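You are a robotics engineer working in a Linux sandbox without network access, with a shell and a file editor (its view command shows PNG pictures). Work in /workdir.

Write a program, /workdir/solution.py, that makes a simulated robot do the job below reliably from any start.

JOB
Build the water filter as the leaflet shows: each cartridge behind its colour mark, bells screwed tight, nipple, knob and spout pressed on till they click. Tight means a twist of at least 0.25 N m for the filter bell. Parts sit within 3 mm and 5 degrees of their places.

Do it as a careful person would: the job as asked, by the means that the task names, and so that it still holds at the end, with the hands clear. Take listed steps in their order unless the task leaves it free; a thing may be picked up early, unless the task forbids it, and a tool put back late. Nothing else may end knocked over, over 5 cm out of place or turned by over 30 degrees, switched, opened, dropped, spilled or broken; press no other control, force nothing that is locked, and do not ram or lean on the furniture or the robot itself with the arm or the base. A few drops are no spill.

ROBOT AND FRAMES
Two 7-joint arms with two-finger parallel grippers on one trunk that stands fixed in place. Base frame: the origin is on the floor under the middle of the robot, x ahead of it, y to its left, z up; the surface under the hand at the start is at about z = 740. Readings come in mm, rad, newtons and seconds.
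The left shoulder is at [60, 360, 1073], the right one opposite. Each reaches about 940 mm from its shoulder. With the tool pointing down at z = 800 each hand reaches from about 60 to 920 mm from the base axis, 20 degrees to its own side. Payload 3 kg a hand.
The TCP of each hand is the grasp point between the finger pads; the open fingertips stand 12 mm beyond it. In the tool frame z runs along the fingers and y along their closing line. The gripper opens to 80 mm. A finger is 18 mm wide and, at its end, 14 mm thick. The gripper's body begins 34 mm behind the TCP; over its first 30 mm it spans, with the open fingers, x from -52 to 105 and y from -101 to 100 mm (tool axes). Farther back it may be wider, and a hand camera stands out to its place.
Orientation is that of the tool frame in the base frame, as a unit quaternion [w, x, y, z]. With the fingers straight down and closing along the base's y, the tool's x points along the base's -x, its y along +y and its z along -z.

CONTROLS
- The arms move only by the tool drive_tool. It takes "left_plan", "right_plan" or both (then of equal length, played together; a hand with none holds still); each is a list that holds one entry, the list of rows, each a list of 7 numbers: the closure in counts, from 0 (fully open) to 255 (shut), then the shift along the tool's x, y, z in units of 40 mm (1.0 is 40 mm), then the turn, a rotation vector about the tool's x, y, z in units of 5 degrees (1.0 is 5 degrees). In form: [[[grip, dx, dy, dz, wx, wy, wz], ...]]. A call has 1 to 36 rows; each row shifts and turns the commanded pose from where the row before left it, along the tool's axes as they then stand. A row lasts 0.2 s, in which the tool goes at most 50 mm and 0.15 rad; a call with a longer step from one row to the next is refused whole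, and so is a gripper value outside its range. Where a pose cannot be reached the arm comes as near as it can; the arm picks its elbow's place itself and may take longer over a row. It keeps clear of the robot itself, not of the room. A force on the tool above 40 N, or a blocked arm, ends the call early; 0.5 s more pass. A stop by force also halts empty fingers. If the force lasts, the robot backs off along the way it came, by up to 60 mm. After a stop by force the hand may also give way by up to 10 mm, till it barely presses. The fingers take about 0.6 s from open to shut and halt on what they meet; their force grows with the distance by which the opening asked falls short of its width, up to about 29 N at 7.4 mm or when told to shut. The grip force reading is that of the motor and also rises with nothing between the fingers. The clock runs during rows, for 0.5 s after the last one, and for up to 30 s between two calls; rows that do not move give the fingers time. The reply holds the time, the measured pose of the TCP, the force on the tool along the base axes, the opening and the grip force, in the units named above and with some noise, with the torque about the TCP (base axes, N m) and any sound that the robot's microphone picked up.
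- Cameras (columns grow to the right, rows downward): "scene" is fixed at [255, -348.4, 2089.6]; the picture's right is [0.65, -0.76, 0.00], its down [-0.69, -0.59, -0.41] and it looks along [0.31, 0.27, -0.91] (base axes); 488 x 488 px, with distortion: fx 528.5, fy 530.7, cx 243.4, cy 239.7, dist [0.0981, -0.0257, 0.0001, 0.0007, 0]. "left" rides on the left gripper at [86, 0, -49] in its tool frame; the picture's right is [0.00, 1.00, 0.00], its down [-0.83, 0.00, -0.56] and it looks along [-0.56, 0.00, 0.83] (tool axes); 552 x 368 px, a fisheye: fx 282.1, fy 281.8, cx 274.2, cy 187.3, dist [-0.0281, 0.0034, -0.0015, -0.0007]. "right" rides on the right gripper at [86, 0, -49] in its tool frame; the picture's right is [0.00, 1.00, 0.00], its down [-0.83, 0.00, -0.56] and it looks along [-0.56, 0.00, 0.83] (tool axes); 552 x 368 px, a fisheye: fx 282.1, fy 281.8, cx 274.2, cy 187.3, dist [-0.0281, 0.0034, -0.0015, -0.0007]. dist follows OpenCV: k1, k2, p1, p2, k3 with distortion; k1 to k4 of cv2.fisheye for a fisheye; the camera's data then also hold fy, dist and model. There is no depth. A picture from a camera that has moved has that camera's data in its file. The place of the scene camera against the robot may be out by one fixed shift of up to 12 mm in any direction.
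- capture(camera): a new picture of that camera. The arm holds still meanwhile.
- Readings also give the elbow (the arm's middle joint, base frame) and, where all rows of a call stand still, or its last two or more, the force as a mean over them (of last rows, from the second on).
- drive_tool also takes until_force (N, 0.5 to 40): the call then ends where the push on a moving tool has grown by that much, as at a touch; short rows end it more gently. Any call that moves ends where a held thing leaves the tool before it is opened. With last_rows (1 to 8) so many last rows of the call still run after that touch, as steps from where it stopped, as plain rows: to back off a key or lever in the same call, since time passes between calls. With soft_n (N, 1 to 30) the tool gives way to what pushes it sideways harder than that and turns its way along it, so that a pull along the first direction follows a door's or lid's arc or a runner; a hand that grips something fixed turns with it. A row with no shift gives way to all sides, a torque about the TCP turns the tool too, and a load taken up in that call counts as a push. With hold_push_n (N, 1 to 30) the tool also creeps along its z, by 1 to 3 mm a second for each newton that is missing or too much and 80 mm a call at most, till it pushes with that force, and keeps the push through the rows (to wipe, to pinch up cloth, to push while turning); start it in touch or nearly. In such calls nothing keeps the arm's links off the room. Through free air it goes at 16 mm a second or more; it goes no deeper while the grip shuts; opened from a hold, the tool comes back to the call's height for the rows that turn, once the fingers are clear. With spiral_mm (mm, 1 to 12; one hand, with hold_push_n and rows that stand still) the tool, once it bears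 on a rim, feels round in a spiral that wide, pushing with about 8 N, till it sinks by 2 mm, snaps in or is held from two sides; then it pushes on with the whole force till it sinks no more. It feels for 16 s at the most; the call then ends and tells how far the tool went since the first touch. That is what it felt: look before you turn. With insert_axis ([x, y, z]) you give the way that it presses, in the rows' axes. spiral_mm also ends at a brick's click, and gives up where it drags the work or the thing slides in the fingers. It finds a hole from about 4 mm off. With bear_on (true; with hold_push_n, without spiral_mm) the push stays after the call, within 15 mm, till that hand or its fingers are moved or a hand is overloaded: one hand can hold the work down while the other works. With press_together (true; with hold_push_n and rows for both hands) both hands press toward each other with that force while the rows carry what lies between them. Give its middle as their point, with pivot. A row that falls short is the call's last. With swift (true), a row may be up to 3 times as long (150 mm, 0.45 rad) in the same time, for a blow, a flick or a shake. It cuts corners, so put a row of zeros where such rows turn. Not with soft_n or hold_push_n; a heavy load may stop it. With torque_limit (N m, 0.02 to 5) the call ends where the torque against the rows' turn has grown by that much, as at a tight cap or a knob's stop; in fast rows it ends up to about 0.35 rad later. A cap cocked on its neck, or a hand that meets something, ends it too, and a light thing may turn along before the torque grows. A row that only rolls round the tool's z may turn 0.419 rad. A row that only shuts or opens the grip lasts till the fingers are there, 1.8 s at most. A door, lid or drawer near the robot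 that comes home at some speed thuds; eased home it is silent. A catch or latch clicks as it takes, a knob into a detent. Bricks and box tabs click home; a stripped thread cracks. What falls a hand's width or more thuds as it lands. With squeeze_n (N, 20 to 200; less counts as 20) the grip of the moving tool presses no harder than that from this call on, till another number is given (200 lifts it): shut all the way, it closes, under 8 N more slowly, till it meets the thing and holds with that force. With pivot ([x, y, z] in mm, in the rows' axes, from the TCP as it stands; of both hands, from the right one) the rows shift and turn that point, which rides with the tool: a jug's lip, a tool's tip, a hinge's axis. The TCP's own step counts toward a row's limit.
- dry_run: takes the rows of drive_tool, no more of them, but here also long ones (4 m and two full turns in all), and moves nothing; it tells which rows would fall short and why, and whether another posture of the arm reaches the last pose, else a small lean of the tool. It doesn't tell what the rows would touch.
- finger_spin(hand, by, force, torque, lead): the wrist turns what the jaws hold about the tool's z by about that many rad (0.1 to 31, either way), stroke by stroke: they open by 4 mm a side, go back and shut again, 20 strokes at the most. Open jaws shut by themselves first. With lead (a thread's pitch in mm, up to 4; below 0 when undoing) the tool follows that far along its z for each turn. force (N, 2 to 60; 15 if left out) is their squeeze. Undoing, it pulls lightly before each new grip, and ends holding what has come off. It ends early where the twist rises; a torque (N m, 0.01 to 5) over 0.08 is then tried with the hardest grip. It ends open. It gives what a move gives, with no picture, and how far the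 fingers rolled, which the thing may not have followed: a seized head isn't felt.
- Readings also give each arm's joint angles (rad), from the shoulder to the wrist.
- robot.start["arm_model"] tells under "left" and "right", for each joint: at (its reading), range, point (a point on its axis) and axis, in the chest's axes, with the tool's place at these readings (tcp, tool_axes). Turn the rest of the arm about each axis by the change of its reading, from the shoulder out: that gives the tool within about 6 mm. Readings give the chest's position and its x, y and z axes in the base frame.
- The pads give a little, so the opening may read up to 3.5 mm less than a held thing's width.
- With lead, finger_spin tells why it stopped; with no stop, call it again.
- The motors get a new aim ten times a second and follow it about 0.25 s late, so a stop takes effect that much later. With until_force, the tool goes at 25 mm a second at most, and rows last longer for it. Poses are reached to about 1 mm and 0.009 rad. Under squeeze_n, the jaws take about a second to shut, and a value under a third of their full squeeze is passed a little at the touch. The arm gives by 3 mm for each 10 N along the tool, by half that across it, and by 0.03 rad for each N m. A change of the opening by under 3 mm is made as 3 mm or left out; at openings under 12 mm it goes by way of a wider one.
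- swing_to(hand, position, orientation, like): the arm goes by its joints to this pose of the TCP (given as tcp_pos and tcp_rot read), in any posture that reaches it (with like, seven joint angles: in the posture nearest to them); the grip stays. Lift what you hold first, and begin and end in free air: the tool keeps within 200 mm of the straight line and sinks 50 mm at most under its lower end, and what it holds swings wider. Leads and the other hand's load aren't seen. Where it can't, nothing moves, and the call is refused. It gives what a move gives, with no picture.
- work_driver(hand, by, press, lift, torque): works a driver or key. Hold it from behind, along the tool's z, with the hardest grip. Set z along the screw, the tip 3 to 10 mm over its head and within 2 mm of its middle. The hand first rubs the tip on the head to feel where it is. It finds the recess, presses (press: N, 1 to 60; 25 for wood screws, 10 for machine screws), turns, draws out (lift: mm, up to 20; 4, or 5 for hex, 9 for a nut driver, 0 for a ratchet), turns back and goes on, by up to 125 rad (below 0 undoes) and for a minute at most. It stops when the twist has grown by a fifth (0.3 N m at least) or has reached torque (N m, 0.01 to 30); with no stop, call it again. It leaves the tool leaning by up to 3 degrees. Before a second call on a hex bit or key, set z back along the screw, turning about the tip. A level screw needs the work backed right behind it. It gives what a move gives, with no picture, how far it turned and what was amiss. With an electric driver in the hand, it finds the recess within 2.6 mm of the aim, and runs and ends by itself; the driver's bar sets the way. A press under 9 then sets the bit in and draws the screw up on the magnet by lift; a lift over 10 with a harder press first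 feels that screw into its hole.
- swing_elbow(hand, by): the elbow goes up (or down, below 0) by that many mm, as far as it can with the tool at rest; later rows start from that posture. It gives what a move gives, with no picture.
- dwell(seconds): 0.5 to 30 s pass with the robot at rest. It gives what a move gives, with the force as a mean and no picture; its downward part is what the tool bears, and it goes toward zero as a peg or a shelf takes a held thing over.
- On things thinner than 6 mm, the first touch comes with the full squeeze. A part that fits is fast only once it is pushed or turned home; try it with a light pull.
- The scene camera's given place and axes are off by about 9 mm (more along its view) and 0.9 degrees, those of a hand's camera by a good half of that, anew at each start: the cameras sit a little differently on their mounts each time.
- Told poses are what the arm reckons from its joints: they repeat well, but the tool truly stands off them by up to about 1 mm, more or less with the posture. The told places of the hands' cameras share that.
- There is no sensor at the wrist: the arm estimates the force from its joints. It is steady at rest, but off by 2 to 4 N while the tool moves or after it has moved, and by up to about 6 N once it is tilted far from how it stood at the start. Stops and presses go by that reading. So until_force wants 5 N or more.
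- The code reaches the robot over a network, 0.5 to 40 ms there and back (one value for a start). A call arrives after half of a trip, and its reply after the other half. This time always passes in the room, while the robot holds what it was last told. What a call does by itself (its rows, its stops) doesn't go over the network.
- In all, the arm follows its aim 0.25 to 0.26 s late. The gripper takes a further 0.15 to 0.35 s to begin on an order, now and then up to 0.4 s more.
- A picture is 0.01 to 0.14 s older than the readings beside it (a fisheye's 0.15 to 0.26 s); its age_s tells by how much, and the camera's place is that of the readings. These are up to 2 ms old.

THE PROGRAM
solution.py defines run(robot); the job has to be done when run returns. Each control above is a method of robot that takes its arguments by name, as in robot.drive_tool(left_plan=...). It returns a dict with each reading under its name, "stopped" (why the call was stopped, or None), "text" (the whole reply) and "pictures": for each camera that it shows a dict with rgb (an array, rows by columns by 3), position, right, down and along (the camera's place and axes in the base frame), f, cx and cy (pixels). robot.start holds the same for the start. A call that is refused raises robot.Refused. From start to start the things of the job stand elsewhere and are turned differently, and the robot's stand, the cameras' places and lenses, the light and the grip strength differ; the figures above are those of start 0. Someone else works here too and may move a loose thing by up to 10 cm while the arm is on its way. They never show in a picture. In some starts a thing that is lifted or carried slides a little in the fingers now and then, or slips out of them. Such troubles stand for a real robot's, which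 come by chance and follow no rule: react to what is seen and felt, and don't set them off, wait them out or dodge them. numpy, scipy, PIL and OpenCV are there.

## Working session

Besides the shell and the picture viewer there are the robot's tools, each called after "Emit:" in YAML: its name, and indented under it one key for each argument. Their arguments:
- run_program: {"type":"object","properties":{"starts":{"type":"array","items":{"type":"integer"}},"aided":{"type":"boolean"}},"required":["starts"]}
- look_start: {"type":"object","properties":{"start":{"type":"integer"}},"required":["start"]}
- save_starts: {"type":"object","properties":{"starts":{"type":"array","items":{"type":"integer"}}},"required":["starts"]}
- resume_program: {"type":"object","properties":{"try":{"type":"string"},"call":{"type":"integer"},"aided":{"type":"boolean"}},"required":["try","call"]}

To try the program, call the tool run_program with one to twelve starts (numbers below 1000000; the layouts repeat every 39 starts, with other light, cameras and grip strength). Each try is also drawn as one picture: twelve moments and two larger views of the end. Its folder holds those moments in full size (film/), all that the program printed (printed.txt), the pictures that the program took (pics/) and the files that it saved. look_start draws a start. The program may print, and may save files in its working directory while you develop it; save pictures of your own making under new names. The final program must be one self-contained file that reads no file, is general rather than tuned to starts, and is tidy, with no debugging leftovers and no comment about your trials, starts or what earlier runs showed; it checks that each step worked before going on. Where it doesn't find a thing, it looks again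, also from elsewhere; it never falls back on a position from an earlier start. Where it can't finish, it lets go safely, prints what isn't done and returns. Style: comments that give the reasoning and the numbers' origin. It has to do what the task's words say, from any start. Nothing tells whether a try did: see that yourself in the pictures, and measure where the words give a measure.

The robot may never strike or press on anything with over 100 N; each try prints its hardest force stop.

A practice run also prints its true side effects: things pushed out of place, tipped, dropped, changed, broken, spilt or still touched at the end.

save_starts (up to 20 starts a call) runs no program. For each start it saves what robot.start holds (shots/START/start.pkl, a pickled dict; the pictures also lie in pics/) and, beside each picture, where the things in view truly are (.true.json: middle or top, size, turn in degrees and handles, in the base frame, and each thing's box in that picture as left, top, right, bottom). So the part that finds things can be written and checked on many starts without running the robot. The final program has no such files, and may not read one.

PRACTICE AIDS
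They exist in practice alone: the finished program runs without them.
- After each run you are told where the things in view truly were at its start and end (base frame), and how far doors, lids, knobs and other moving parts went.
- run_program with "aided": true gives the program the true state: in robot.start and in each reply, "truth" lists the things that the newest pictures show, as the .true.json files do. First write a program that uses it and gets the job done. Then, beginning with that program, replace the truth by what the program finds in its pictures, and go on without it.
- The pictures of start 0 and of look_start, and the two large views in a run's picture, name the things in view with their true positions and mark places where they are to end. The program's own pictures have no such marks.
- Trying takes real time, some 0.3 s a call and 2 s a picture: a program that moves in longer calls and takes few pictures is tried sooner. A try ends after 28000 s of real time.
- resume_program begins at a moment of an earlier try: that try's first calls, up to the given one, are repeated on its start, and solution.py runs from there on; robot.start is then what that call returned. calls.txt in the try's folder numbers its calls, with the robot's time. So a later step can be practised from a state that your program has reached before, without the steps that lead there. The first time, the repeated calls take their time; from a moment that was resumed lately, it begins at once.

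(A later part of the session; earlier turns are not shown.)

Emit:
run_program:
  starts: [1112,1113,1114,1115,1116,1117,1118,1119,1120,1121,1122,1123]

```text
start 1112: the program ran to its end; ended at 855 s after 416 calls; force stops 0; side effects: none; picture: runs/057_start1112/film.png
truly, at the start (base frame, mm): filter base middle [660.0, -20.0, 769.0], turned -90.0 degrees; seal ring middle [612.0, 390.0, 754.0], turned -102.0 degrees; sediment cartridge middle [778.0, 265.0, 792.0], turned -102.0 degrees; seal ring middle [594.0, 304.0, 754.0], turned -102.0 degrees; carbon cartridge middle [760.0, 179.0, 792.0], turned -102.0 degrees; seal ring middle [576.0, 218.0, 754.0], turned -102.0 degrees; ceramic cartridge middle [796.0, 351.0, 792.0], turned -102.0 degrees; filter bell middle [755.0, -255.0, 804.0], turned -96.0 degrees; filter bell middle [746.0, -342.0, 804.0], turned -96.0 degrees; filter bell middle [737.0, -430.0, 804.0], turned -96.0 degrees; hose nipple middle [675.0, 216.0, 770.0], turned -102.0 degrees; swan spout middle [586.0, -378.0, 817.0], turned -6.0 degrees; tap knob middle [579.0, -255.0, 755.0], turned -96.0 degrees; aluminium tray middle [690.0, 284.0, 749.0], turned -102.0 degrees; baking tray middle [661.0, -334.0, 749.0], turned -96.0 degrees; yellow t-shirt middle [810.0, 583.0, 766.0], its own corners (two of the hem, then the upper outer ends) [[775.0, 600.0, 742.0], [761.0, 581.0, 742.0], [809.0, 497.0, 741.0], [723.0, 680.0, 741.0]], the middle of its top edge [820.0, 637.0, 741.0], 24% lying open
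truly, at the end (base frame, mm): filter base middle [660.0, -19.0, 769.0], turned -91.0 degrees; seal ring middle [684.0, -20.0, 776.0], turned -130.0 degrees; sediment cartridge middle [685.0, 67.0, 822.0], turned -125.0 degrees; seal ring middle [686.0, 67.0, 776.0], turned -129.0 degrees; carbon cartridge middle [684.0, -19.0, 822.0], turned -94.0 degrees; seal ring middle [683.0, -105.0, 776.0], turned -122.0 degrees; ceramic cartridge middle [683.0, -105.0, 822.0], turned -148.0 degrees; filter bell middle [683.0, -105.0, 838.0], turned -86.0 degrees; filter bell middle [685.0, 67.0, 838.0], turned -94.0 degrees; filter bell middle [684.0, -19.0, 838.0], turned -69.0 degrees; hose nipple middle [619.0, 94.0, 800.0], turned -114.0 degrees; swan spout middle [586.0, -130.0, 848.0], turned -91.0 degrees; tap knob middle [617.0, -61.0, 791.0], turned -80.0 degrees; baking tray middle [661.0, -334.0, 749.0], turned -96.0 degrees; aluminium tray middle [690.0, 285.0, 749.0], turned -102.0 degrees
truly, parts that move: red gift box left front ear turns from 90 (shut) to 0 (open) degrees: -0 at the start, -0 to -0 on the way, -0 at the end
The filter is built.

start 1113: the program ran to its end; ended at 862 s after 418 calls; force stops 0; side effects: none; picture: runs/057_start1113/film.png
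truly, at the start (base frame, mm): filter base middle [711.0, 26.0, 769.0], turned -86.0 degrees; seal ring middle [662.0, 441.0, 754.0], turned -102.0 degrees; sediment cartridge middle [828.0, 315.0, 792.0], turned -102.0 degrees; seal ring middle [644.0, 354.0, 754.0], turned -102.0 degrees; carbon cartridge middle [810.0, 229.0, 792.0], turned -102.0 degrees; seal ring middle [626.0, 268.0, 754.0], turned -102.0 degrees; ceramic cartridge middle [846.0, 401.0, 792.0], turned -102.0 degrees; filter bell middle [820.0, -198.0, 804.0], turned -92.0 degrees; filter bell middle [818.0, -286.0, 804.0], turned -92.0 degrees; filter bell middle [815.0, -374.0, 804.0], turned -92.0 degrees; hose nipple middle [725.0, 266.0, 770.0], turned -102.0 degrees; swan spout middle [661.0, -332.0, 817.0], turned -2.0 degrees; tap knob middle [645.0, -210.0, 755.0], turned -92.0 degrees; baking tray middle [733.0, -283.0, 749.0], turned -92.0 degrees; aluminium tray middle [740.0, 334.0, 749.0], turned -102.0 degrees
truly, at the end (base frame, mm): filter base middle [713.0, 27.0, 769.0], turned -88.0 degrees; seal ring middle [740.0, -58.0, 776.0], turned -128.0 degrees; sediment cartridge middle [734.0, 114.0, 822.0], turned -125.0 degrees; seal ring middle [737.0, 28.0, 776.0], turned -132.0 degrees; carbon cartridge middle [737.0, 28.0, 822.0], turned -94.0 degrees; seal ring middle [734.0, 113.0, 776.0], turned -99.0 degrees; ceramic cartridge middle [740.0, -58.0, 822.0], turned -147.0 degrees; filter bell middle [737.0, 28.0, 838.0], turned -83.0 degrees; filter bell middle [734.0, 114.0, 838.0], turned -89.0 degrees; filter bell middle [740.0, -58.0, 838.0], turned -67.0 degrees; hose nipple middle [666.0, 137.0, 800.0], turned -117.0 degrees; swan spout middle [645.0, -87.0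, 848.0], turned -88.0 degrees; tap knob middle [672.0, -18.0, 791.0], turned -77.0 degrees; aluminium tray middle [740.0, 334.0, 749.0], turned -102.0 degrees; baking tray middle [733.0, -283.0, 749.0], turned -92.0 degrees
The filter is built.

start 1114: the program ran to its end; ended at 920 s after 432 calls; force stops 0; side effects: none; picture: runs/057_start1114/film.png
truly, at the start (base frame, mm): filter base middle [691.0, -131.0, 769.0], turned -92.0 degrees; seal ring middle [654.0, 298.0, 754.0], turned -102.0 degrees; sediment cartridge middle [819.0, 172.0, 792.0], turned -102.0 degrees; seal ring middle [635.0, 212.0, 754.0], turned -102.0 degrees; carbon cartridge middle [800.0, 86.0, 792.0], turned -102.0 degrees; seal ring middle [617.0, 126.0, 754.0], turned -102.0 degrees; ceramic cartridge middle [837.0, 258.0, 792.0], turned -102.0 degrees; filter bell middle [825.0, -337.0, 804.0], turned -90.0 degrees; filter bell middle [825.0, -425.0, 804.0], turned -90.0 degrees; filter bell middle [825.0, -513.0, 804.0], turned -90.0 degrees; hose nipple middle [716.0, 123.0, 770.0], turned -102.0 degrees; swan spout middle [670.0, -477.0, 817.0], turned 0.0 degrees; tap knob middle [650.0, -355.0, 755.0], turned -90.0 degrees; aluminium tray middle [731.0, 191.0, 749.0], turned -102.0 degrees; baking tray middle [740.0, -425.0, 749.0], turned -90.0 degrees
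truly, at the end (base frame, mm): filter base middle [691.0, -130.0, 769.0], turned -93.0 degrees; seal ring middle [714.0, -132.0, 776.0], turned -129.0 degrees; sediment cartridge middle [719.0, -46.0, 822.0], turned -121.0 degrees; seal ring middle [720.0, -46.0, 776.0], turned -125.0 degrees; carbon cartridge middle [715.0, -131.0, 822.0], turned -99.0 degrees; seal ring middle [710.0, -218.0, 776.0], turned -138.0 degrees; ceramic cartridge middle [710.0, -217.0, 822.0], turned -118.0 degrees; filter bell middle [715.0, -132.0, 838.0], turned -72.0 degrees; filter bell middle [720.0, -46.0, 838.0], turned -45.0 degrees; filter bell middle [710.0, -218.0, 838.0], turned -58.0 degrees; hose nipple middle [654.0, -16.0, 800.0], turned -115.0 degrees; swan spout middle [612.0, -238.0, 848.0], turned -93.0 degrees; tap knob middle [645.0, -171.0, 791.0], turned -65.0 degrees; baking tray middle [740.0, -425.0, 749.0], turned -90.0 degrees; aluminium tray middle [731.0, 191.0, 749.0], turned -102.0 degrees
setting on bell 3: the right hand was stopped in row 7 (right hand): the held thing left the tool; the commanded pose is now the measured one
The filter is built.

start 1115: the program ran to its end; ended at 863 s after 424 calls; force stops 0; side effects: none; picture: runs/057_start1115/film.png
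truly, at the start (base frame, mm): filter base middle [662.0, 20.0, 769.0], turned -92.0 degrees; seal ring middle [590.0, 447.0, 754.0], turned -98.0 degrees; sediment cartridge middle [763.0, 333.0, 792.0], turned -98.0 degrees; seal ring middle [577.0, 360.0, 754.0], turned -98.0 degrees; carbon cartridge middle [751.0, 246.0, 792.0], turned -98.0 degrees; seal ring middle [565.0, 272.0, 754.0], turned -98.0 degrees; ceramic cartridge middle [776.0, 420.0, 792.0], turned -98.0 degrees; filter bell middle [750.0, -192.0, 804.0], turned -91.0 degrees; filter bell middle [749.0, -280.0, 804.0], turned -91.0 degrees; filter bell middle [747.0, -368.0, 804.0], turned -91.0 degrees; hose nipple middle [665.0, 277.0, 770.0], turned -98.0 degrees; swan spout middle [593.0, -329.0, 817.0], turned -1.0 degrees; tap knob middle [575.0, -207.0, 755.0], turned -91.0 degrees; baking tray middle [664.0, -279.0, 749.0], turned -91.0 degrees; aluminium tray middle [674.0, 346.0, 749.0], turned -98.0 degrees; filter leaflet middle [956.0, 16.0, 873.0], turned -90.0 degrees
truly, at the end (base frame, mm): filter base middle [662.0, 21.0, 769.0], turned -94.0 degrees; seal ring middle [680.0, -66.0, 776.0], turned -132.0 degrees; sediment cartridge middle [692.0, 105.0, 822.0], turned -129.0 degrees; seal ring middle [686.0, 19.0, 776.0], turned -126.0 degrees; carbon cartridge middle [686.0, 20.0, 822.0], turned -93.0 degrees; seal ring middle [692.0, 106.0, 776.0], turned -95.0 degrees; ceramic cartridge middle [681.0, -66.0, 822.0], turned -149.0 degrees; filter bell middle [681.0, -66.0, 838.0], turned -89.0 degrees; filter bell middle [692.0, 105.0, 838.0], turned -87.0 degrees; filter bell middle [686.0, 20.0, 838.0], turned -69.0 degrees; hose nipple middle [627.0, 136.0, 800.0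], turned -112.0 degrees; swan spout middle [583.0, -86.0, 848.0], turned -94.0 degrees; tap knob middle [617.0, -19.0, 791.0], turned -81.0 degrees; aluminium tray middle [674.0, 346.0, 749.0], turned -98.0 degrees; baking tray middle [664.0, -279.0, 749.0], turned -91.0 degrees
The filter is built.

start 1116: the program ran to its end; ended at 933 s after 438 calls; force stops 0; side effects: none; picture: runs/057_start1116/film.png
truly, at the start (base frame, mm): filter base middle [723.0, -76.0, 769.0], turned -87.0 degrees; seal ring middle [641.0, 347.0, 754.0], turned -98.0 degrees; sediment cartridge middle [814.0, 233.0, 792.0], turned -98.0 degrees; seal ring middle [628.0, 260.0, 754.0], turned -98.0 degrees; carbon cartridge middle [801.0, 146.0, 792.0], turned -98.0 degrees; seal ring middle [615.0, 173.0, 754.0], turned -98.0 degrees; ceramic cartridge middle [827.0, 320.0, 792.0], turned -98.0 degrees; filter bell middle [820.0, -304.0, 804.0], turned -95.0 degrees; filter bell middle [813.0, -392.0, 804.0], turned -95.0 degrees; filter bell middle [806.0, -480.0, 804.0], turned -95.0 degrees; hose nipple middle [715.0, 176.0, 770.0], turned -98.0 degrees; swan spout middle [654.0, -431.0, 817.0], turned -5.0 degrees; tap knob middle [644.0, -308.0, 755.0], turned -95.0 degrees; aluminium tray middle [725.0, 246.0, 749.0], turned -98.0 degrees
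truly, at the end (base frame, mm): filter base middle [723.0, -75.0, 769.0], turned -87.0 degrees; seal ring middle [747.0, -73.0, 776.0], turned -119.0 degrees; sediment cartridge middle [743.0, 12.0, 822.0], turned -116.0 degrees; seal ring middle [743.0, 12.0, 776.0], turned -126.0 degrees; carbon cartridge middle [747.0, -73.0, 822.0], turned -95.0 degrees; seal ring middle [751.0, -159.0, 776.0], turned -129.0 degrees; ceramic cartridge middle [751.0, -159.0, 822.0], turned -112.0 degrees; filter bell middle [751.0, -159.0, 838.0], turned -77.0 degrees; filter bell middle [747.0, -74.0, 838.0], turned -94.0 degrees; filter bell middle [743.0, 12.0, 838.0], turned -42.0 degrees; hose nipple middle [675.0, 35.0, 800.0], turned -112.0 degrees; swan spout middle [657.0, -190.0, 848.0], turned -88.0 degrees; tap knob middle [682.0, -120.0, 791.0], turned -90.0 degrees; baking tray middle [728.0, -385.0, 749.0], turned -95.0 degrees; aluminium tray middle [725.0, 246.0, 749.0], turned -98.0 degrees
knob: the knob is not where it was seen
The filter is built.

start 1117: the program ran to its end; ended at 881 s after 421 calls; force stops 0; side effects: none; picture: runs/057_start1117/film.png
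truly, at the start (base frame, mm): filter base middle [734.0, -32.0, 769.0], turned -90.0 degrees; seal ring middle [662.0, 391.0, 754.0], turned -102.0 degrees; sediment cartridge middle [828.0, 265.0, 792.0], turned -102.0 degrees; seal ring middle [644.0, 304.0, 754.0], turned -102.0 degrees; carbon cartridge middle [810.0, 179.0, 792.0], turned -102.0 degrees; seal ring middle [626.0, 218.0, 754.0], turned -102.0 degrees; ceramic cartridge middle [846.0, 351.0, 792.0], turned -102.0 degrees; filter bell middle [800.0, -242.0, 804.0], turned -85.0 degrees; filter bell middle [807.0, -330.0, 804.0], turned -85.0 degrees; filter bell middle [814.0, -417.0, 804.0], turned -85.0 degrees; hose nipple middle [725.0, 216.0, 770.0], turned -102.0 degrees; swan spout middle [657.0, -394.0, 817.0], turned 4.0 degrees; tap knob middle [627.0, -274.0, 755.0], turned -85.0 degrees; aluminium tray middle [740.0, 284.0, 749.0], turned -102.0 degrees; baking tray middle [722.0, -336.0, 749.0], turned -85.0 degrees
truly, at the end (base frame, mm): filter base middle [734.0, -32.0, 769.0], turned -91.0 degrees; seal ring middle [756.0, -118.0, 776.0], turned -130.0 degrees; sediment cartridge middle [759.0, 54.0, 822.0], turned -125.0 degrees; seal ring middle [757.0, -32.0, 776.0], turned -120.0 degrees; carbon cartridge middle [758.0, -32.0, 822.0], turned -94.0 degrees; seal ring middle [759.0, 55.0, 776.0], turned -91.0 degrees; ceramic cartridge middle [757.0, -118.0, 822.0], turned -156.0 degrees; filter bell middle [759.0, 54.0, 838.0], turned -99.0 degrees; filter bell middle [758.0, -32.0, 838.0], turned -44.0 degrees; filter bell middle [756.0, -118.0, 838.0], turned -59.0 degrees; hose nipple middle [693.0, 81.0, 800.0], turned -114.0 degrees; swan spout middle [660.0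, -142.0, 848.0], turned -92.0 degrees; tap knob middle [690.0, -74.0, 791.0], turned -80.0 degrees; baking tray middle [722.0, -336.0, 749.0], turned -85.0 degrees; aluminium tray middle [740.0, 284.0, 749.0], turned -102.0 degrees
The filter is built.

start 1118: the program ran to its end; ended at 872 s after 413 calls; force stops 0; side effects: none; picture: runs/057_start1118/film.png
truly, at the start (base frame, mm): filter base middle [639.0, -29.0, 769.0], turned -90.0 degrees; seal ring middle [612.0, 390.0, 754.0], turned -102.0 degrees; sediment cartridge middle [778.0, 265.0, 792.0], turned -102.0 degrees; seal ring middle [594.0, 304.0, 754.0], turned -102.0 degrees; carbon cartridge middle [760.0, 179.0, 792.0], turned -102.0 degrees; seal ring middle [576.0, 218.0, 754.0], turned -102.0 degrees; ceramic cartridge middle [796.0, 351.0, 792.0], turned -102.0 degrees; filter bell middle [753.0, -241.0, 804.0], turned -87.0 degrees; filter bell middle [758.0, -329.0, 804.0], turned -87.0 degrees; filter bell middle [763.0, -417.0, 804.0], turned -87.0 degrees; hose nipple middle [675.0, 215.0, 770.0], turned -102.0 degrees; swan spout middle [606.0, -390.0, 817.0], turned 3.0 degrees; tap knob middle [580.0, -269.0, 755.0], turned -87.0 degrees; aluminium tray middle [690.0, 284.0, 749.0], turned -102.0 degrees; baking tray middle [674.0, -334.0, 749.0], turned -87.0 degrees
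truly, at the end (base frame, mm): filter base middle [639.0, -29.0, 769.0], turned -91.0 degrees; seal ring middle [663.0, -29.0, 776.0], turned -129.0 degrees; sediment cartridge middle [665.0, 56.0, 822.0], turned -123.0 degrees; seal ring middle [665.0, 57.0, 776.0], turned -130.0 degrees; carbon cartridge middle [663.0, -30.0, 822.0], turned -102.0 degrees; seal ring middle [661.0, -116.0, 776.0], turned -136.0 degrees; ceramic cartridge middle [661.0, -115.0, 822.0], turned -156.0 degrees; filter bell middle [663.0, -30.0, 838.0], turned -79.0 degrees; filter bell middle [665.0, 56.0, 838.0], turned -38.0 degrees; filter bell middle [661.0, -116.0, 838.0], turned -64.0 degrees; hose nipple middle [599.0, 84.0, 800.0], turned -116.0 degrees; swan spout middle [564.0, -139.0, 848.0], turned -91.0 degrees; tap knob middle [595.0, -71.0, 791.0], turned -83.0 degrees; baking tray middle [674.0, -334.0, 749.0], turned -87.0 degrees; aluminium tray middle [690.0, 284.0, 749.0], turned -102.0 degrees
The filter is built.

start 1119: the program ran to its end; ended at 924 s after 442 calls; force stops 0; side effects: none; picture: runs/057_start1119/film.png
truly, at the start (base frame, mm): filter base middle [722.0, 75.0, 769.0], turned -94.0 degrees; seal ring middle [662.0, 491.0, 754.0], turned -102.0 degrees; sediment cartridge middle [828.0, 365.0, 792.0], turned -102.0 degrees; seal ring middle [644.0, 404.0, 754.0], turned -102.0 degrees; carbon cartridge middle [810.0, 279.0, 792.0], turned -102.0 degrees; seal ring middle [626.0, 318.0, 754.0], turned -102.0 degrees; ceramic cartridge middle [846.0, 451.0, 792.0], turned -102.0 degrees; filter bell middle [808.0, -151.0, 804.0], turned -94.0 degrees; filter bell middle [802.0, -239.0, 804.0], turned -94.0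 degrees; filter bell middle [795.0, -327.0, 804.0], turned -94.0 degrees; hose nipple middle [725.0, 316.0, 770.0], turned -102.0 degrees; swan spout middle [643.0, -280.0, 817.0], turned -4.0 degrees; tap knob middle [632.0, -157.0, 755.0], turned -94.0 degrees; baking tray middle [717.0, -233.0, 749.0], turned -94.0 degrees; aluminium tray middle [740.0, 384.0, 749.0], turned -102.0 degrees
truly, at the end (base frame, mm): filter base middle [722.0, 76.0, 769.0], turned -95.0 degrees; seal ring middle [737.0, -11.0, 776.0], turned -117.0 degrees; sediment cartridge middle [753.0, 159.0, 822.0], turned -135.0 degrees; seal ring middle [745.0, 74.0, 776.0], turned -128.0 degrees; carbon cartridge middle [745.0, 74.0, 822.0], turned -149.0 degrees; seal ring middle [753.0, 160.0, 776.0], turned -94.0 degrees; ceramic cartridge middle [738.0, -12.0, 822.0], turned -148.0 degrees; filter bell middle [745.0, 74.0, 838.0], turned -84.0 degrees; filter bell middle [754.0, 159.0, 838.0], turned -107.0 degrees; filter bell middle [737.0, -12.0, 838.0], turned -75.0 degrees; hose nipple middle [689.0, 192.0, 800.0], turned -112.0 degrees; swan spout middle [639.0, -29.0, 848.0], turned -96.0 degrees; tap knob middle [675.0, 37.0, 791.0], turned -99.0 degrees; aluminium tray middle [740.0, 384.0, 749.0], turned -102.0 degrees; baking tray middle [717.0, -233.0, 749.0], turned -94.0 degrees
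knob: the knob is not where it was seen
The filter is built.

start 1120: the program ran to its end; ended at 859 s after 415 calls; force stops 0; side effects: none; picture: runs/057_start1120/film.png
truly, at the start (base frame, mm): filter base middle [646.0, -25.0, 769.0], turned -87.0 degrees; seal ring middle [583.0, 403.0, 754.0], turned -99.0 degrees; sediment cartridge middle [756.0, 287.0, 792.0], turned -99.0 degrees; seal ring middle [570.0, 316.0, 754.0], turned -99.0 degrees; carbon cartridge middle [742.0, 200.0, 792.0], turned -99.0 degrees; seal ring middle [556.0, 229.0, 754.0], turned -99.0 degrees; ceramic cartridge middle [769.0, 374.0, 792.0], turned -99.0 degrees; filter bell middle [765.0, -263.0, 804.0], turned -93.0 degrees; filter bell middle [761.0, -350.0, 804.0], turned -93.0 degrees; filter bell middle [756.0, -438.0, 804.0], turned -93.0 degrees; hose nipple middle [656.0, 232.0, 770.0], turned -99.0 degrees; swan spout middle [603.0, -394.0, 817.0], turned -3.0 degrees; tap knob middle [590.0, -271.0, 755.0], turned -93.0 degrees; aluminium tray middle [667.0, 301.0, 749.0], turned -99.0 degrees; baking tray middle [676.0, -346.0, 749.0], turned -93.0 degrees
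truly, at the end (base frame, mm): filter base middle [647.0, -25.0, 769.0], turned -88.0 degrees; seal ring middle [674.0, -110.0, 776.0], turned -132.0 degrees; sediment cartridge middle [668.0, 61.0, 822.0], turned -120.0 degrees; seal ring middle [668.0, 61.0, 776.0], turned -124.0 degrees; carbon cartridge middle [671.0, -24.0, 822.0], turned -99.0 degrees; seal ring middle [671.0, -24.0, 776.0], turned -119.0 degrees; ceramic cartridge middle [673.0, -110.0, 822.0], turned -153.0 degrees; filter bell middle [674.0, -110.0, 838.0], turned -79.0 degrees; filter bell middle [671.0, -24.0, 838.0], turned -93.0 degrees; filter bell middle [668.0, 62.0, 838.0], turned -35.0 degrees; hose nipple middle [601.0, 86.0, 800.0], turned -113.0 degrees; swan spout middle [578.0, -139.0, 848.0], turned -89.0 degrees; tap knob middle [605.0, -69.0, 791.0], turned -75.0 degrees; aluminium tray middle [667.0, 301.0, 749.0], turned -99.0 degrees; baking tray middle [676.0, -346.0, 749.0], turned -93.0 degrees
The filter is built.

start 1121: the program ran to its end; ended at 999 s after 477 calls; force stops 0; side effects: none; picture: runs/057_start1121/film.png
truly, at the start (base frame, mm): filter base middle [714.0, 26.0, 769.0], turned -94.0 degrees; seal ring middle [662.0, 441.0, 754.0], turned -102.0 degrees; sediment cartridge middle [828.0, 315.0, 792.0], turned -102.0 degrees; seal ring middle [644.0, 354.0, 754.0], turned -102.0 degrees; carbon cartridge middle [810.0, 229.0, 792.0], turned -102.0 degrees; seal ring middle [626.0, 268.0, 754.0], turned -102.0 degrees; ceramic cartridge middle [846.0, 401.0, 792.0], turned -102.0 degrees; filter bell middle [793.0, -212.0, 804.0], turned -87.0 degrees; filter bell middle [797.0, -300.0, 804.0], turned -87.0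 degrees; filter bell middle [802.0, -388.0, 804.0], turned -87.0 degrees; hose nipple middle [725.0, 266.0, 770.0], turned -102.0 degrees; swan spout middle [645.0, -360.0, 817.0], turned 3.0 degrees; tap knob middle [619.0, -239.0, 755.0], turned -87.0 degrees; aluminium tray middle [740.0, 334.0, 749.0], turned -102.0 degrees; baking tray middle [713.0, -304.0, 749.0], turned -87.0 degrees
truly, at the end (base frame, mm): filter base middle [715.0, 26.0, 769.0], turned -95.0 degrees; seal ring middle [731.0, -61.0, 776.0], turned -124.0 degrees; sediment cartridge middle [746.0, 109.0, 822.0], turned 56.0 degrees; seal ring middle [747.0, 110.0, 776.0], turned -135.0 degrees; carbon cartridge middle [738.0, 24.0, 822.0], turned -145.0 degrees; seal ring middle [738.0, 25.0, 776.0], turned -120.0 degrees; ceramic cartridge middle [731.0, -62.0, 822.0], turned -148.0 degrees; filter bell middle [731.0, -62.0, 838.0], turned -85.0 degrees; filter bell middle [738.0, 24.0, 838.0], turned -98.0 degrees; filter bell middle [746.0, 109.0, 838.0], turned -35.0 degrees; hose nipple middle [682.0, 141.0, 800.0], turned -113.0 degrees; swan spout middle [633.0, -79.0, 848.0], turned -96.0 degrees; tap knob middle [668.0, -13.0, 791.0], turned -85.0 degrees; baking tray middle [713.0, -304.0, 749.0], turned -87.0 degrees; aluminium tray middle [740.0, 334.0, 749.0], turned -102.0 degrees
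cartridge 1: the left hand was stopped in row 11 (left hand): the held thing left the tool; the commanded pose is now the measured one
cartridge 1: the white cartridge is not where it was seen
The filter is built.

start 1122: the program ran to its end; ended at 907 s after 415 calls; force stops 0; side effects: none; picture: runs/057_start1122/film.png
truly, at the start (base frame, mm): filter base middle [636.0, -72.0, 769.0], turned -89.0 degrees; seal ring middle [612.0, 340.0, 754.0], turned -102.0 degrees; sediment cartridge middle [778.0, 215.0, 792.0], turned -102.0 degrees; seal ring middle [594.0, 254.0, 754.0], turned -102.0 degrees; carbon cartridge middle [760.0, 129.0, 792.0], turned -102.0 degrees; seal ring middle [576.0, 168.0, 754.0], turned -102.0 degrees; ceramic cartridge middle [796.0, 301.0, 792.0], turned -102.0 degrees; filter bell middle [748.0, -303.0, 804.0], turned -86.0 degrees; filter bell middle [754.0, -391.0, 804.0], turned -86.0 degrees; filter bell middle [760.0, -478.0, 804.0], turned -86.0 degrees; hose nipple middle [675.0, 166.0, 770.0], turned -102.0 degrees; swan spout middle [603.0, -453.0, 817.0], turned 4.0 degrees; tap knob middle [575.0, -333.0, 755.0], turned -86.0 degrees; aluminium tray middle [690.0, 234.0, 749.0], turned -102.0 degrees; baking tray middle [669.0, -396.0, 749.0], turned -86.0 degrees
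truly, at the end (base frame, mm): filter base middle [637.0, -71.0, 769.0], turned -90.0 degrees; seal ring middle [660.0, -71.0, 776.0], turned -129.0 degrees; sediment cartridge middle [661.0, 14.0, 822.0], turned -122.0 degrees; seal ring middle [660.0, 15.0, 776.0], turned -125.0 degrees; carbon cartridge middle [661.0, -72.0, 822.0], turned -101.0 degrees; seal ring middle [661.0, -157.0, 776.0], turned -129.0 degrees; ceramic cartridge middle [661.0, -157.0, 822.0], turned -154.0 degrees; filter bell middle [661.0, -157.0, 838.0], turned -74.0 degrees; filter bell middle [661.0, 15.0, 838.0], turned -38.0 degrees; filter bell middle [661.0, -71.0, 838.0], turned -54.0 degrees; hose nipple middle [594.0, 41.0, 800.0], turned -116.0 degrees; swan spout middle [565.0, -183.0, 848.0], turned -91.0 degrees; tap knob middle [594.0, -114.0, 791.0], turned -80.0 degrees; baking tray middle [669.0, -396.0, 749.0], turned -86.0 degrees; aluminium tray middle [690.0, 234.0, 749.0], turned -102.0 degrees
The filter is built.

start 1123: the program ran to its end; ended at 878 s after 428 calls; force stops 0; side effects: none; picture: runs/057_start1123/film.png
truly, at the start (base frame, mm): filter base middle [641.0, 70.0, 769.0], turned -90.0 degrees; seal ring middle [564.0, 497.0, 754.0], turned -88.0 degrees; sediment cartridge middle [756.0, 417.0, 792.0], turned -88.0 degrees; seal ring middle [568.0, 409.0, 754.0], turned -88.0 degrees; carbon cartridge middle [759.0, 329.0, 792.0], turned -88.0 degrees; seal ring middle [571.0, 321.0, 754.0], turned -88.0 degrees; ceramic cartridge middle [752.0, 505.0, 792.0], turned -88.0 degrees; filter bell middle [753.0, -162.0, 804.0], turned -94.0 degrees; filter bell middle [747.0, -250.0, 804.0], turned -94.0 degrees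; filter bell middle [741.0, -338.0, 804.0], turned -94.0 degrees; hose nipple middle [668.0, 343.0, 770.0], turned -88.0 degrees; swan spout middle [589.0, -291.0, 817.0], turned -4.0 degrees; tap knob middle [577.0, -168.0, 755.0], turned -94.0 degrees; aluminium tray middle [666.0, 413.0, 749.0], turned -88.0 degrees; baking tray middle [662.0, -244.0, 749.0], turned -94.0 degrees
truly, at the end (base frame, mm): filter base middle [642.0, 71.0, 769.0], turned -90.0 degrees; seal ring middle [665.0, -15.0, 776.0], turned -126.0 degrees; sediment cartridge middle [665.0, 157.0, 822.0], turned -122.0 degrees; seal ring middle [665.0, 156.0, 776.0], turned -125.0 degrees; carbon cartridge middle [665.0, 70.0, 822.0], turned -92.0 degrees; seal ring middle [665.0, 71.0, 776.0], turned -114.0 degrees; ceramic cartridge middle [665.0, -15.0, 822.0], turned -147.0 degrees; filter bell middle [666.0, 157.0, 838.0], turned -91.0 degrees; filter bell middle [666.0, 71.0, 838.0], turned -89.0 degrees; filter bell middle [665.0, -15.0, 838.0], turned -72.0 degrees; hose nipple middle [599.0, 183.0, 800.0], turned -104.0 degrees; swan spout middle [569.0, -41.0, 848.0], turned -90.0 degrees; tap knob middle [598.0, 28.0, 791.0], turned -78.0 degrees; aluminium tray middle [666.0, 413.0, 749.0], turned -88.0 degrees; baking tray middle [662.0, -244.0, 749.0], turned -94.0 degrees
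The filter is built.
```

```bash
cd /workdir && cmp solution.py /tmp/solution_057.py && echo same && wc -l solution.py && ls runs | tail -15 && ls runs/057_start1121
```

```text
same
1268 solution.py
056_start1105
056_start1106
056_start1107
057_start1112
057_start1113
057_start1114
057_start1115
057_start1116
057_start1117
057_start1118
057_start1119
057_start1120
057_start1121
057_start1122
057_start1123
calls.txt
film
film.png
pics
printed.txt
solution.py
```

```bash
cd /workdir && sed -n 1,420p solution.py
```

```text
"""Builds the water filter: seal rings, cartridges, bells, then nipple, knob and spout.

Things are found with the hand cameras, by laying the outline of each part's known shape
over the edges in the picture. Lengths are in mm, angles in degrees, poses are 4 x 4 matrices.
"""
import re
from collections import namedtuple
from dataclasses import dataclass, field, replace
from functools import cached_property

import cv2
import numpy as np
from scipy.ndimage import gaussian_filter
from scipy.spatial.transform import Rotation


# ---------------------------------------------------------------- geometry

def frame(origin=(0, 0, 0), axes=np.eye(3)):
    pose = np.eye(4)
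    pose[:3, :3], pose[:3, 3] = axes, origin
    return pose


def turn(rotvec):
    return Rotation.from_rotvec(rotvec, degrees=True).as_matrix()


def upright(x, y, z, yaw=0.0):
    return frame((x, y, z), turn([0, 0, yaw]))


def apply(pose, points):
    return np.asarray(points, float) @ pose[:3, :3].T + pose[:3, 3]


def inverse(pose):
    return frame(-pose[:3, :3].T @ pose[:3, 3], pose[:3, :3].T)


def nudge(pose, twist, pivot):
    """The pose shifted by twist[:3] and turned by twist[3:] about the point pivot."""
    return frame(pivot + twist[:3], turn(twist[3:])) @ frame(-np.asarray(pivot)) @ pose


def rotvec_of(pose):
    return Rotation.from_matrix(pose[:3, :3]).as_rotvec(degrees=True)


def at_height(pose, z):
    return frame((pose[0, 3], pose[1, 3], z), pose[:3, :3])


def raised(pose, rise):
    return frame((0, 0, rise)) @ pose


def lean_of(pose):
    return np.degrees(np.arccos(np.clip(pose[2, 2], -1, 1)))


def yaw_of(pose):
    return np.degrees(np.arctan2(pose[1, 0], pose[0, 0]))


def unit(v):
    return v / (np.linalg.norm(v, axis=-1, keepdims=True) + 1e-9)


def gap(a, b):
    """Distance between two points as seen from above."""
    return float(np.hypot(a[0] - b[0], a[1] - b[1]))


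# ---------------------------------------------------------------- shapes

# An upright cylinder of a part. The letters in `edges` tell which of its edges show well:
# s its two sides, f the near half of its foot, n and b the near and the back half of its top
# rim; with o it is opaque and hides what lies behind it.
Drum = namedtuple("Drum", "r low high edges x y", defaults=(0.0, 0.0))
# A spot of colour at height z, r from the axis (x, y) on the side that faces the camera.
Spot = namedtuple("Spot", "colour r z x y", defaults=(0.0, 0.0))
TUBE_R = 5.0


@dataclass
class Shape:
    """A part about the middle of its foot: drums, straight edges, the middle line of a bent
    tube, and spots of colour that tell it from things of a like outline."""
    drums: list
    spots: list = field(default_factory=list)
    lines: list = field(default_factory=list)
    tube: list = field(default_factory=list)

    def outline(self, eye):
        """Points on the edges that show from `eye` (own frame), and the edges' directions."""
        spacing = np.linalg.norm(eye) / 90      # about 3 px
        pieces = [segment(a, b, spacing) for a, b in self.lines]
        for d in self.drums:
            facing = np.arctan2(eye[1] - d.y, eye[0] - d.x)
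            side = np.arccos(min(1.0, d.r / (gap(eye, (d.x, d.y)) + 1e-9)))
            if "s" in d.edges and side > 0.3:
                for a in (facing - side, facing + side):
                    x, y = d.x + d.r * np.cos(a), d.y + d.r * np.sin(a)
                    pieces.append(segment((x, y, d.low), (x, y, d.high), spacing))
            if "f" in d.edges:
                pieces.append(arc(d, d.low, facing, side, spacing))
            if "n" in d.edges:
                pieces.append(arc(d, d.high, facing, side, spacing))
            if "b" in d.edges and eye[2] > d.high:
                pieces.append(arc(d, d.high, facing + np.pi, np.pi - side, spacing))
        for a, b in zip(self.tube, self.tube[1:]):
            middle, along = segment(a, b, 1.5 * spacing)
            across = np.cross(along, unit(middle - eye))
            clear = np.linalg.norm(across, axis=1) > 0.4    # a tube seen end on has no sides
            pieces += [((middle + s * TUBE_R * unit(across))[clear], along[clear]) for s in (-1, 1)]
        points, along = (np.vstack(column) for column in zip(*pieces))
        seen = ~self.hides(points, eye, -0.4)    # shrunk, so that it does not hide its own edges
        return points[seen], along[seen]

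    def posts(self, pose):
        """The shape as upright posts for the hand to stay clear of: rows of x, y, top, radius."""
        tops = [(d.x, d.y, d.high, d.r) for d in self.drums] + [(x, y, z + TUBE_R, TUBE_R) for x, y, z in self.tube]
        return np.c_[apply(pose, np.array(tops)[:, :3]), np.array(tops)[:, 3]]

    def solid(self, margin):
        """The shape, grown, as something that hides but has no edges to go by."""
        drums = [Drum(d.r + margin, d.low - margin, d.high + margin, "o", d.x, d.y) for d in self.drums]
        return Shape(drums, tube=self.tube)

    def side_on(self, sides=True):
        """The shape as it shows when it lies: the near rims of all its drums, and maybe their sides."""
        return replace(self, drums=[d._replace(edges=d.edges.replace("s", "") + ("sn" if sides else "n"))
                                    for d in self.drums])

    def hides(self, points, eye, margin):
        """Which of the points lie behind this shape, grown by `margin` (all in its own frame)."""
        ray = eye - points
        rise = np.where(np.abs(ray[:, 2]) < 1e-6, 1e-6, ray[:, 2])
        hidden = np.zeros(len(points), bool)
        for d in self.drums:
            if "o" in d.edges:
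                ends = (np.array([[d.low - margin], [d.high + margin]]) - points[:, 2]) / rise
                first, last = np.maximum(ends.min(0), 0), np.minimum(ends.max(0), 1)
                to_axis = np.array([d.x, d.y]) - points[:, :2]
                t = (to_axis * ray[:, :2]).sum(1) / ((ray[:, :2] ** 2).sum(1) + 1e-9)
                miss = to_axis - np.clip(t, first, last)[:, None] * ray[:, :2]
                hidden |= (first < last) & (np.linalg.norm(miss, axis=1) < d.r + margin)
        for a, b in zip(self.tube, self.tube[1:]):
            for centre in segment(a, b, 4.0)[0]:
                t = np.clip(((centre - points) * ray).sum(1) / (ray ** 2).sum(1), 0, 1)
                hidden |= np.linalg.norm(points + t[:, None] * ray - centre, axis=1) < TUBE_R + margin
        return hidden


def fractions(length, spacing):
    n = int(np.ceil(length / spacing))
    return (np.arange(n) + 0.5) / max(n, 1)


def segment(a, b, spacing):
    a, b = np.array(a, float), np.array(b, float)
    t = fractions(np.linalg.norm(b - a), spacing)
    return a + t[:, None] * (b - a), np.tile(unit(b - a), (len(t), 1))


def arc(drum, z, middle, half, spacing):
    a = middle + half * (2 * fractions(2 * half * drum.r, spacing) - 1)
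    c, s = np.cos(a), np.sin(a)
    return (np.stack([drum.x + drum.r * c, drum.y + drum.r * s, z + 0 * a], 1),
            np.stack([-s, c, 0 * a], 1))


# ---------------------------------------------------------------- vision

# Colours go by the ratios of their channels, wide enough for any colour cast, and by their
# brightness, where 1 is that of the palest tenth of the picture.
COLOURS = {
    "blue": lambda r, g, b: (b > 1.45 * r + 0.03) & (b > 1.1 * g),
    "brass": lambda r, g, b: (b < 0.6 * r) & (g > 0.45 * r) & (g < 1.15 * r),
    "orange": lambda r, g, b: (b < 0.55 * r) & (g < 0.8 * r),
    "white": lambda r, g, b: (g > 0.42) & (b > 0.6 * r) & (np.maximum(g, b) < 1.25 * r),
    "black": lambda r, g, b: (g < 0.42) & (b > 0.5 * r - 0.03) & (np.maximum(g, b) < 1.35 * r + 0.03),
    "dark": lambda r, g, b: (g < 0.68) & (np.maximum(g, b) < 1.22 * r + 0.03),
}

Edges = namedtuple("Edges", "view points found normals weights")
Sighting = namedtuple("Sighting", "pose score")


class View:
    """One picture of a hand's fisheye camera, with the hand's state at that moment."""

    def __init__(self, picture, tool, opening, mount):
        self.rgb = cv2.GaussianBlur(picture["rgb"].astype(np.float32), (0, 0), 0.7)
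        axes = Rotation.from_matrix(np.array([picture[k] for k in ("right", "down", "along")]).T)
        self.told = frame(picture["position"], axes.as_matrix())
        self.focal = np.array([picture["f"], picture["fy"]])
        self.centre = np.array([picture["cx"], picture["cy"]])
        self.bend = [*picture["dist"][::-1], 1.0]
        self.tool, self.opening = tool, opening
        self.in_front = []      # (shape, pose) of things that may hide what is looked for
        self.set_mount(mount)

    def set_mount(self, mount):
        """`mount` is the camera's true pose in the frame of its told one."""
        self.camera = self.told @ mount
        self.eye = self.camera[:3, 3]
        # Usable: inside the lens circle and off the fingers. A finger is its tip (18 x 14 mm)
        # and the link that flares out from it toward the gripper's body.
        self.usable = np.zeros(self.rgb.shape[:2], np.uint8)
        cv2.circle(self.usable, tuple(int(c) for c in self.centre), 290, 1, -1)
        self.usable[:3] = self.usable[-3:] = self.usable[:, :3] = self.usable[:, -3:] = 0
        for side in (-1, 1):
            for section in (((-1, 13), (15, 13), (18, -8), (-1, -8)), ((6, -6), (18, -2), (48, -34), (22, -34))):
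                corners = [(x, side * (self.opening / 2 + y), z) for x in (-10, 10) for y, z in section]
                hull = cv2.convexHull(np.int32(np.round(self.project(apply(self.tool, corners)))))
                cv2.fillConvexPoly(self.usable, hull, 0)

    def project(self, points):
        p = (points - self.eye) @ self.camera[:3, :3]
        off = np.hypot(p[..., 0], p[..., 1]) + 1e-9
        angle = np.arctan2(off, p[..., 2])
        return p[..., :2] * (angle * np.polyval(self.bend, angle ** 2) / off)[..., None] * self.focal + self.centre

    def pixels(self, points):
        """Row and column indices of the points; those outside land on the unusable border."""
        uv = np.rint(self.project(points)).astype(int)
        return np.clip(uv[..., 1], 0, len(self.rgb) - 1), np.clip(uv[..., 0], 0, self.rgb.shape[1] - 1)

    @cached_property
    def tones(self):
        return self.rgb / np.percentile(self.rgb[self.usable > 0].mean(1), 90)

    @cached_property
    def directions(self):
        """For each pixel, the doubled angle of the colour's gradient as a complex number. Its
        size nears 1 on any edge with a step of over a tenth of the brightness there."""
        gx, gy = (cv2.Sobel(self.rgb, cv2.CV_32F, *d, scale=1 / 8) for d in ((1, 0), (0, 1)))
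        xx, yy, xy = (cv2.GaussianBlur((a * b).sum(2), (0, 0), 0.6) for a, b in ((gx, gx), (gy, gy), (gx, gy)))
        floor = (1.5 + 0.05 * self.rgb.mean(2)) ** 2
        return (xx - yy + 2j * xy) / (xx + yy + floor)

    def normals(self, points, along):
        tangent = unit(self.project(points + 0.1 * along) - self.project(points))
        return tangent[..., ::-1] * (-1, 1)

    def outline(self, shape, pose):
        """The shape's outline: points and directions in its own frame, and normals in the picture."""
        points, along = shape.outline(apply(inverse(pose), self.eye))
        world = apply(pose, points)
        seen = np.ones(len(points), bool)
        for other, place in self.in_front:
            if other is not shape:
                back = inverse(place)
                seen &= ~other.solid(1.5).hides(apply(back, world), apply(back, self.eye), 0.5)
        return points[seen], along[seen], self.normals(world[seen], along[seen] @ pose[:3, :3].T)

    def agreement(self, points, normals, blur=0.0):
        """For each outline in the stack, how well the picture's edges run along it (0 to 1).
        An outline that is mostly out of view scores low."""
        at = self.pixels(points)
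        usable = self.usable[at]
        directions = gaussian_filter(self.directions, blur)[at]
        agree = (directions * (normals[..., 0] - 1j * normals[..., 1]) ** 2).real
        return (agree * usable).sum(1) / np.maximum(usable.sum(1), max(0.5 * points.shape[1], 12))

    def scores(self, shape, pose, shifts):
        points, _, normals = self.outline(shape, pose)
        return self.agreement(apply(pose, points) + np.asarray(shifts)[:, None], normals)

    def score(self, shape, pose):
        return float(self.scores(shape, pose, [(0, 0, 0)])[0])

    def coloured(self, shape, pose, shifts):
        """For each shift of the pose: do most of the shape's spots in view have their colour?"""
        right, seen = np.zeros((2, len(shifts)))
        for spot in shape.spots:
            axis = apply(pose, (spot.x, spot.y, spot.z)) + shifts
            toward = self.eye - axis
            at = self.pixels(axis + spot.r * unit(toward - np.outer(toward @ pose[:3, 2], pose[:3, 2])))
            right += COLOURS[spot.colour](*self.tones[at].T) * self.usable[at]
            seen += self.usable[at]
        return right >= 0.7 * np.maximum(seen, min(1, len(shape.spots)))

    def grid(self, point, *ranges):
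        """Shifts within the given ranges of x, y and z, about 1.3 px apart as seen at the point."""
        step = 1.3 * np.linalg.norm(point - self.eye) / self.focal[0]
        ticks = [np.arange(np.ceil(low / step), high / step + 0.01) * step for low, high in ranges]
        return np.stack(np.meshgrid(*ticks), -1).reshape(-1, 3)

    def scan(self, shape, poses, shifts, also=()):
        """Sightings of the shape at any of the poses under any of the shifts, the best first.
        The score is the mean of this view and of those in `also`."""
        hits = []
        for pose in poses:
            likely = shifts[self.coloured(shape, pose, shifts)]
            # The outline changes little within 40 mm, so one serves each tile of that size.
            tiles, member = np.unique(np.rint(likely / 40) * 40, axis=0, return_inverse=True)
            for i, tile in enumerate(tiles):
                inside = likely[member.ravel() == i]
                scores = np.mean([view.scores(shape, frame(tile) @ pose, inside - tile) for view in (self, *also)], 0)
                hits.append(Sighting(frame(inside[scores.argmax()]) @ pose, float(scores.max())))
        best = []
        for hit in sorted(hits, key=lambda h: -h.score):
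            if all(gap(hit.pose[:3, 3], b.pose[:3, 3]) > 25 for b in best):
                best.append(hit)
        return best

    def search(self, shape, guess, reach, turns=(0,), rises=(0,), also=()):
        """Scans within `reach` of the guess, turned about the vertical and raised as listed."""
        poses = [nudge(guess, np.array([0, 0, rise, 0, 0, angle]), guess[:3, 3]) for angle in turns for rise in rises]
        return self.scan(shape, poses, self.grid(guess[:3, 3], (-reach, reach), (-reach, reach), (0, 0)), also)

    def match(self, shape, pose, span):
        """Finds, across each point of the outline, the edge that lies within `span` px."""
        points, _, normals = self.outline(shape, pose)
        world = apply(pose, points)
        keep = self.usable[self.pixels(world)] > 0
        if not keep.any():
            return Edges(self, points[keep], normals[keep], normals[keep], np.zeros(0))
        points, normals, uv = points[keep], normals[keep], self.project(world[keep])
        steps = np.arange(-span - 0.75, span + 0.76, 0.25)
        profile = 0
        for aside in (-1, 0, 1):
            at = uv[:, None] + steps[:, None] * normals[:, None] + aside * normals[:, None, ::-1] * [1, -1]
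            profile = profile + cv2.remap(self.rgb, np.float32(at), None, cv2.INTER_CUBIC) / 3
        slope = np.linalg.norm(profile[:, 4:] - profile[:, :-4], axis=2)
        before, peak, after, steps = slope[:, :-2], slope[:, 1:-1], slope[:, 2:], steps[3:-3]
        strength = peak / (1.5 + 0.05 * profile.mean((1, 2)))[:, None]
        merit = np.sqrt(strength) * np.exp(-0.5 * (steps / span) ** 2) * (peak >= before) * (peak > after)
        pick = np.arange(len(uv)), merit.argmax(1)
        vertex = (before - after)[pick] / np.minimum((before - 2 * peak + after)[pick], -1e-6)
        offset = steps[pick[1]] + 0.125 * np.clip(vertex, -1, 1)
        weights = np.clip(strength[pick] / 2 - 0.2, 0, 1) * (merit[pick] > 0)
        return Edges(self, points, uv + offset[:, None] * normals, normals, weights)


def hunt(views, shape, pose, hinge, low, high):
    """The pose that fits best among those shifted along and turned about the axes of `hinge`
    within these bounds. That is too many for a grid, so the best of some random draws are
    scattered afresh, ever more finely, on ever sharper edges."""
    chance, low, high = np.random.default_rng(0), np.array(low), np.array(high)
    local = inverse(hinge) @ pose
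    outlines = [view.outline(shape, pose)[:2] for view in views]
    twists = chance.uniform(low, high, (10000, 6))
    for scatter in (0.1, 0.07, 0.05, 0.035, 0.025, 0.015, 0.01, 0.0):
        axes = (hinge[:3, :3] @ turn(twists[:, 3:])).transpose(0, 2, 1)
        origins = apply(hinge, twists[:, None, :3])
        scores = 0
        for view, (points, along) in zip(views, outlines):
            world = apply(local, points) @ axes + origins
            scores = scores + view.agreement(world, view.normals(world, along @ local[:3, :3].T @ axes), 30 * scatter)
        best = twists[np.argsort(-scores)[:40]]
        twists = np.clip(chance.normal(best.repeat(30, 0), scatter * (high - low)), low, high)
    return hinge @ frame(best[0, :3], turn(best[0, 3:])) @ local


def fit(views, shape, pose, slack, pivot=(0, 0, 0), expected=None):
    """Refines a pose on the edges of all the views, and scores it in the last of them. `slack`
    tells how far the shape's point `pivot` may plausibly lie off the expected pose (by default
    the given one) along the shape's x, y and z, and how far it may be turned about them."""
    expected = pose if expected is None else expected
    for span in (3, 2, 1.5):
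        pose = solve([view.match(shape, pose, span) for view in views], pose, expected, slack, pivot, span)[0]
    return Sighting(pose, views[-1].score(shape, pose))


def solve(matches, pose, expected, slack, pivot, span, mount=None):
    """Gauss-Newton on the distances (px) between outline and edges, with Cauchy weights against
    stray edges. If a camera mount is given, it is solved for as well. Returns pose and mount."""
    sigma = np.r_[np.maximum(slack, 1e-3), (10, 10, 10, 1, 1, 1) if mount is not None else np.full(6, 1e-3)]
    prior = np.kron(np.eye(4), expected[:3, :3].T) / sigma[:, None]
    for scale in np.array([3, 1.5, 1, 1]) * max(0.35, span / 5):
        centre = apply(pose, pivot)
        drift = np.r_[centre - apply(expected, pivot), rotvec_of(pose @ inverse(expected)), np.zeros(6)]
        rows, errors = [prior], [prior @ drift]
        for view, points, found, normals, weights in matches:
            world = apply(pose, points)
            uv = view.project(world)
            error = ((uv - found) * normals).sum(1)
            slope = np.stack([((view.project(world + 0.01 * e) - uv) * normals).sum(1) * 100 for e in np.eye(3)], 1)
            axes = view.camera[:3, :3]
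            row = np.hstack([slope, np.radians(np.cross(world - centre, slope)),
                             -slope @ axes, -np.radians(np.cross(world - view.eye, slope)) @ axes])
            trust = weights / np.sqrt(1 + (error / scale) ** 2)
            rows.append(row * trust[:, None])
            errors.append(error * trust)
        step = -np.linalg.lstsq(np.vstack(rows), np.concatenate(errors), rcond=None)[0]
        pose = nudge(pose, step[:6], centre)
        if mount is not None:
            mount = mount @ frame(step[6:9], turn(step[9:]))
            for edges in matches:
                edges.view.set_mount(mount)
    return pose, mount


# ---------------------------------------------------------------- the kit
# The sizes are the kit's own, measured off its parts. The base's frame lies on the table under
# its middle, x along the row of necks from IN to OUT, y toward its back.

TABLE = 740.0
CLEAR = TABLE + 185     # hands and loads cross at this height, 25 mm over a mounted bell
DECK = 34.0     # the base's top face
THREAD = 45.0   # a bell's foot where it comes to rest on the neck's thread
NECKS = [(-86, 24), (0, 24), (86, 24)]
INLET, VALVE, OUTLET = (-112.3, -42.9), (43.1, -42.9), (112.3, -42.9)
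MARKS = [(x - 30, -65, 19) for x, _ in NECKS]   # the colour marks on the front label

BASE = Shape(
    drums=[Drum(*d, *at) for at in NECKS for d in ((23.3, DECK, 48, "sfbo"), (19.6, 48, 48, "nb"), (6.5, 48, 56, "so"))]
    + [Drum(*d, *at) for at in (INLET, OUTLET) for d in ((10.8, DECK, 48, "sfbo"), (6, 48, 48, "nb"))]
    + [Drum(9.8, DECK, 40.8, "sfbo", *VALVE), Drum(3.8, 41, 51, "so", *VALVE)],
    spots=[Spot("blue", 9, 40, *INLET), Spot("blue", 9, 40, *OUTLET), Spot("blue", 8, 38, *VALVE)],
    lines=[((-129, y, DECK), (129, y, DECK)) for y in (-64.9, 62.9)]
    + [((x, -60, DECK), (x, 58, DECK)) for x in (-133.7, 133.7)])

# The two rails that the rings lie across, about the middle of a ring.
RAILS = Shape([], lines=[((-45, y, 0), (45, y, 0)) for y in (-17.5, -12.5, 12.5, 17.5)])
```

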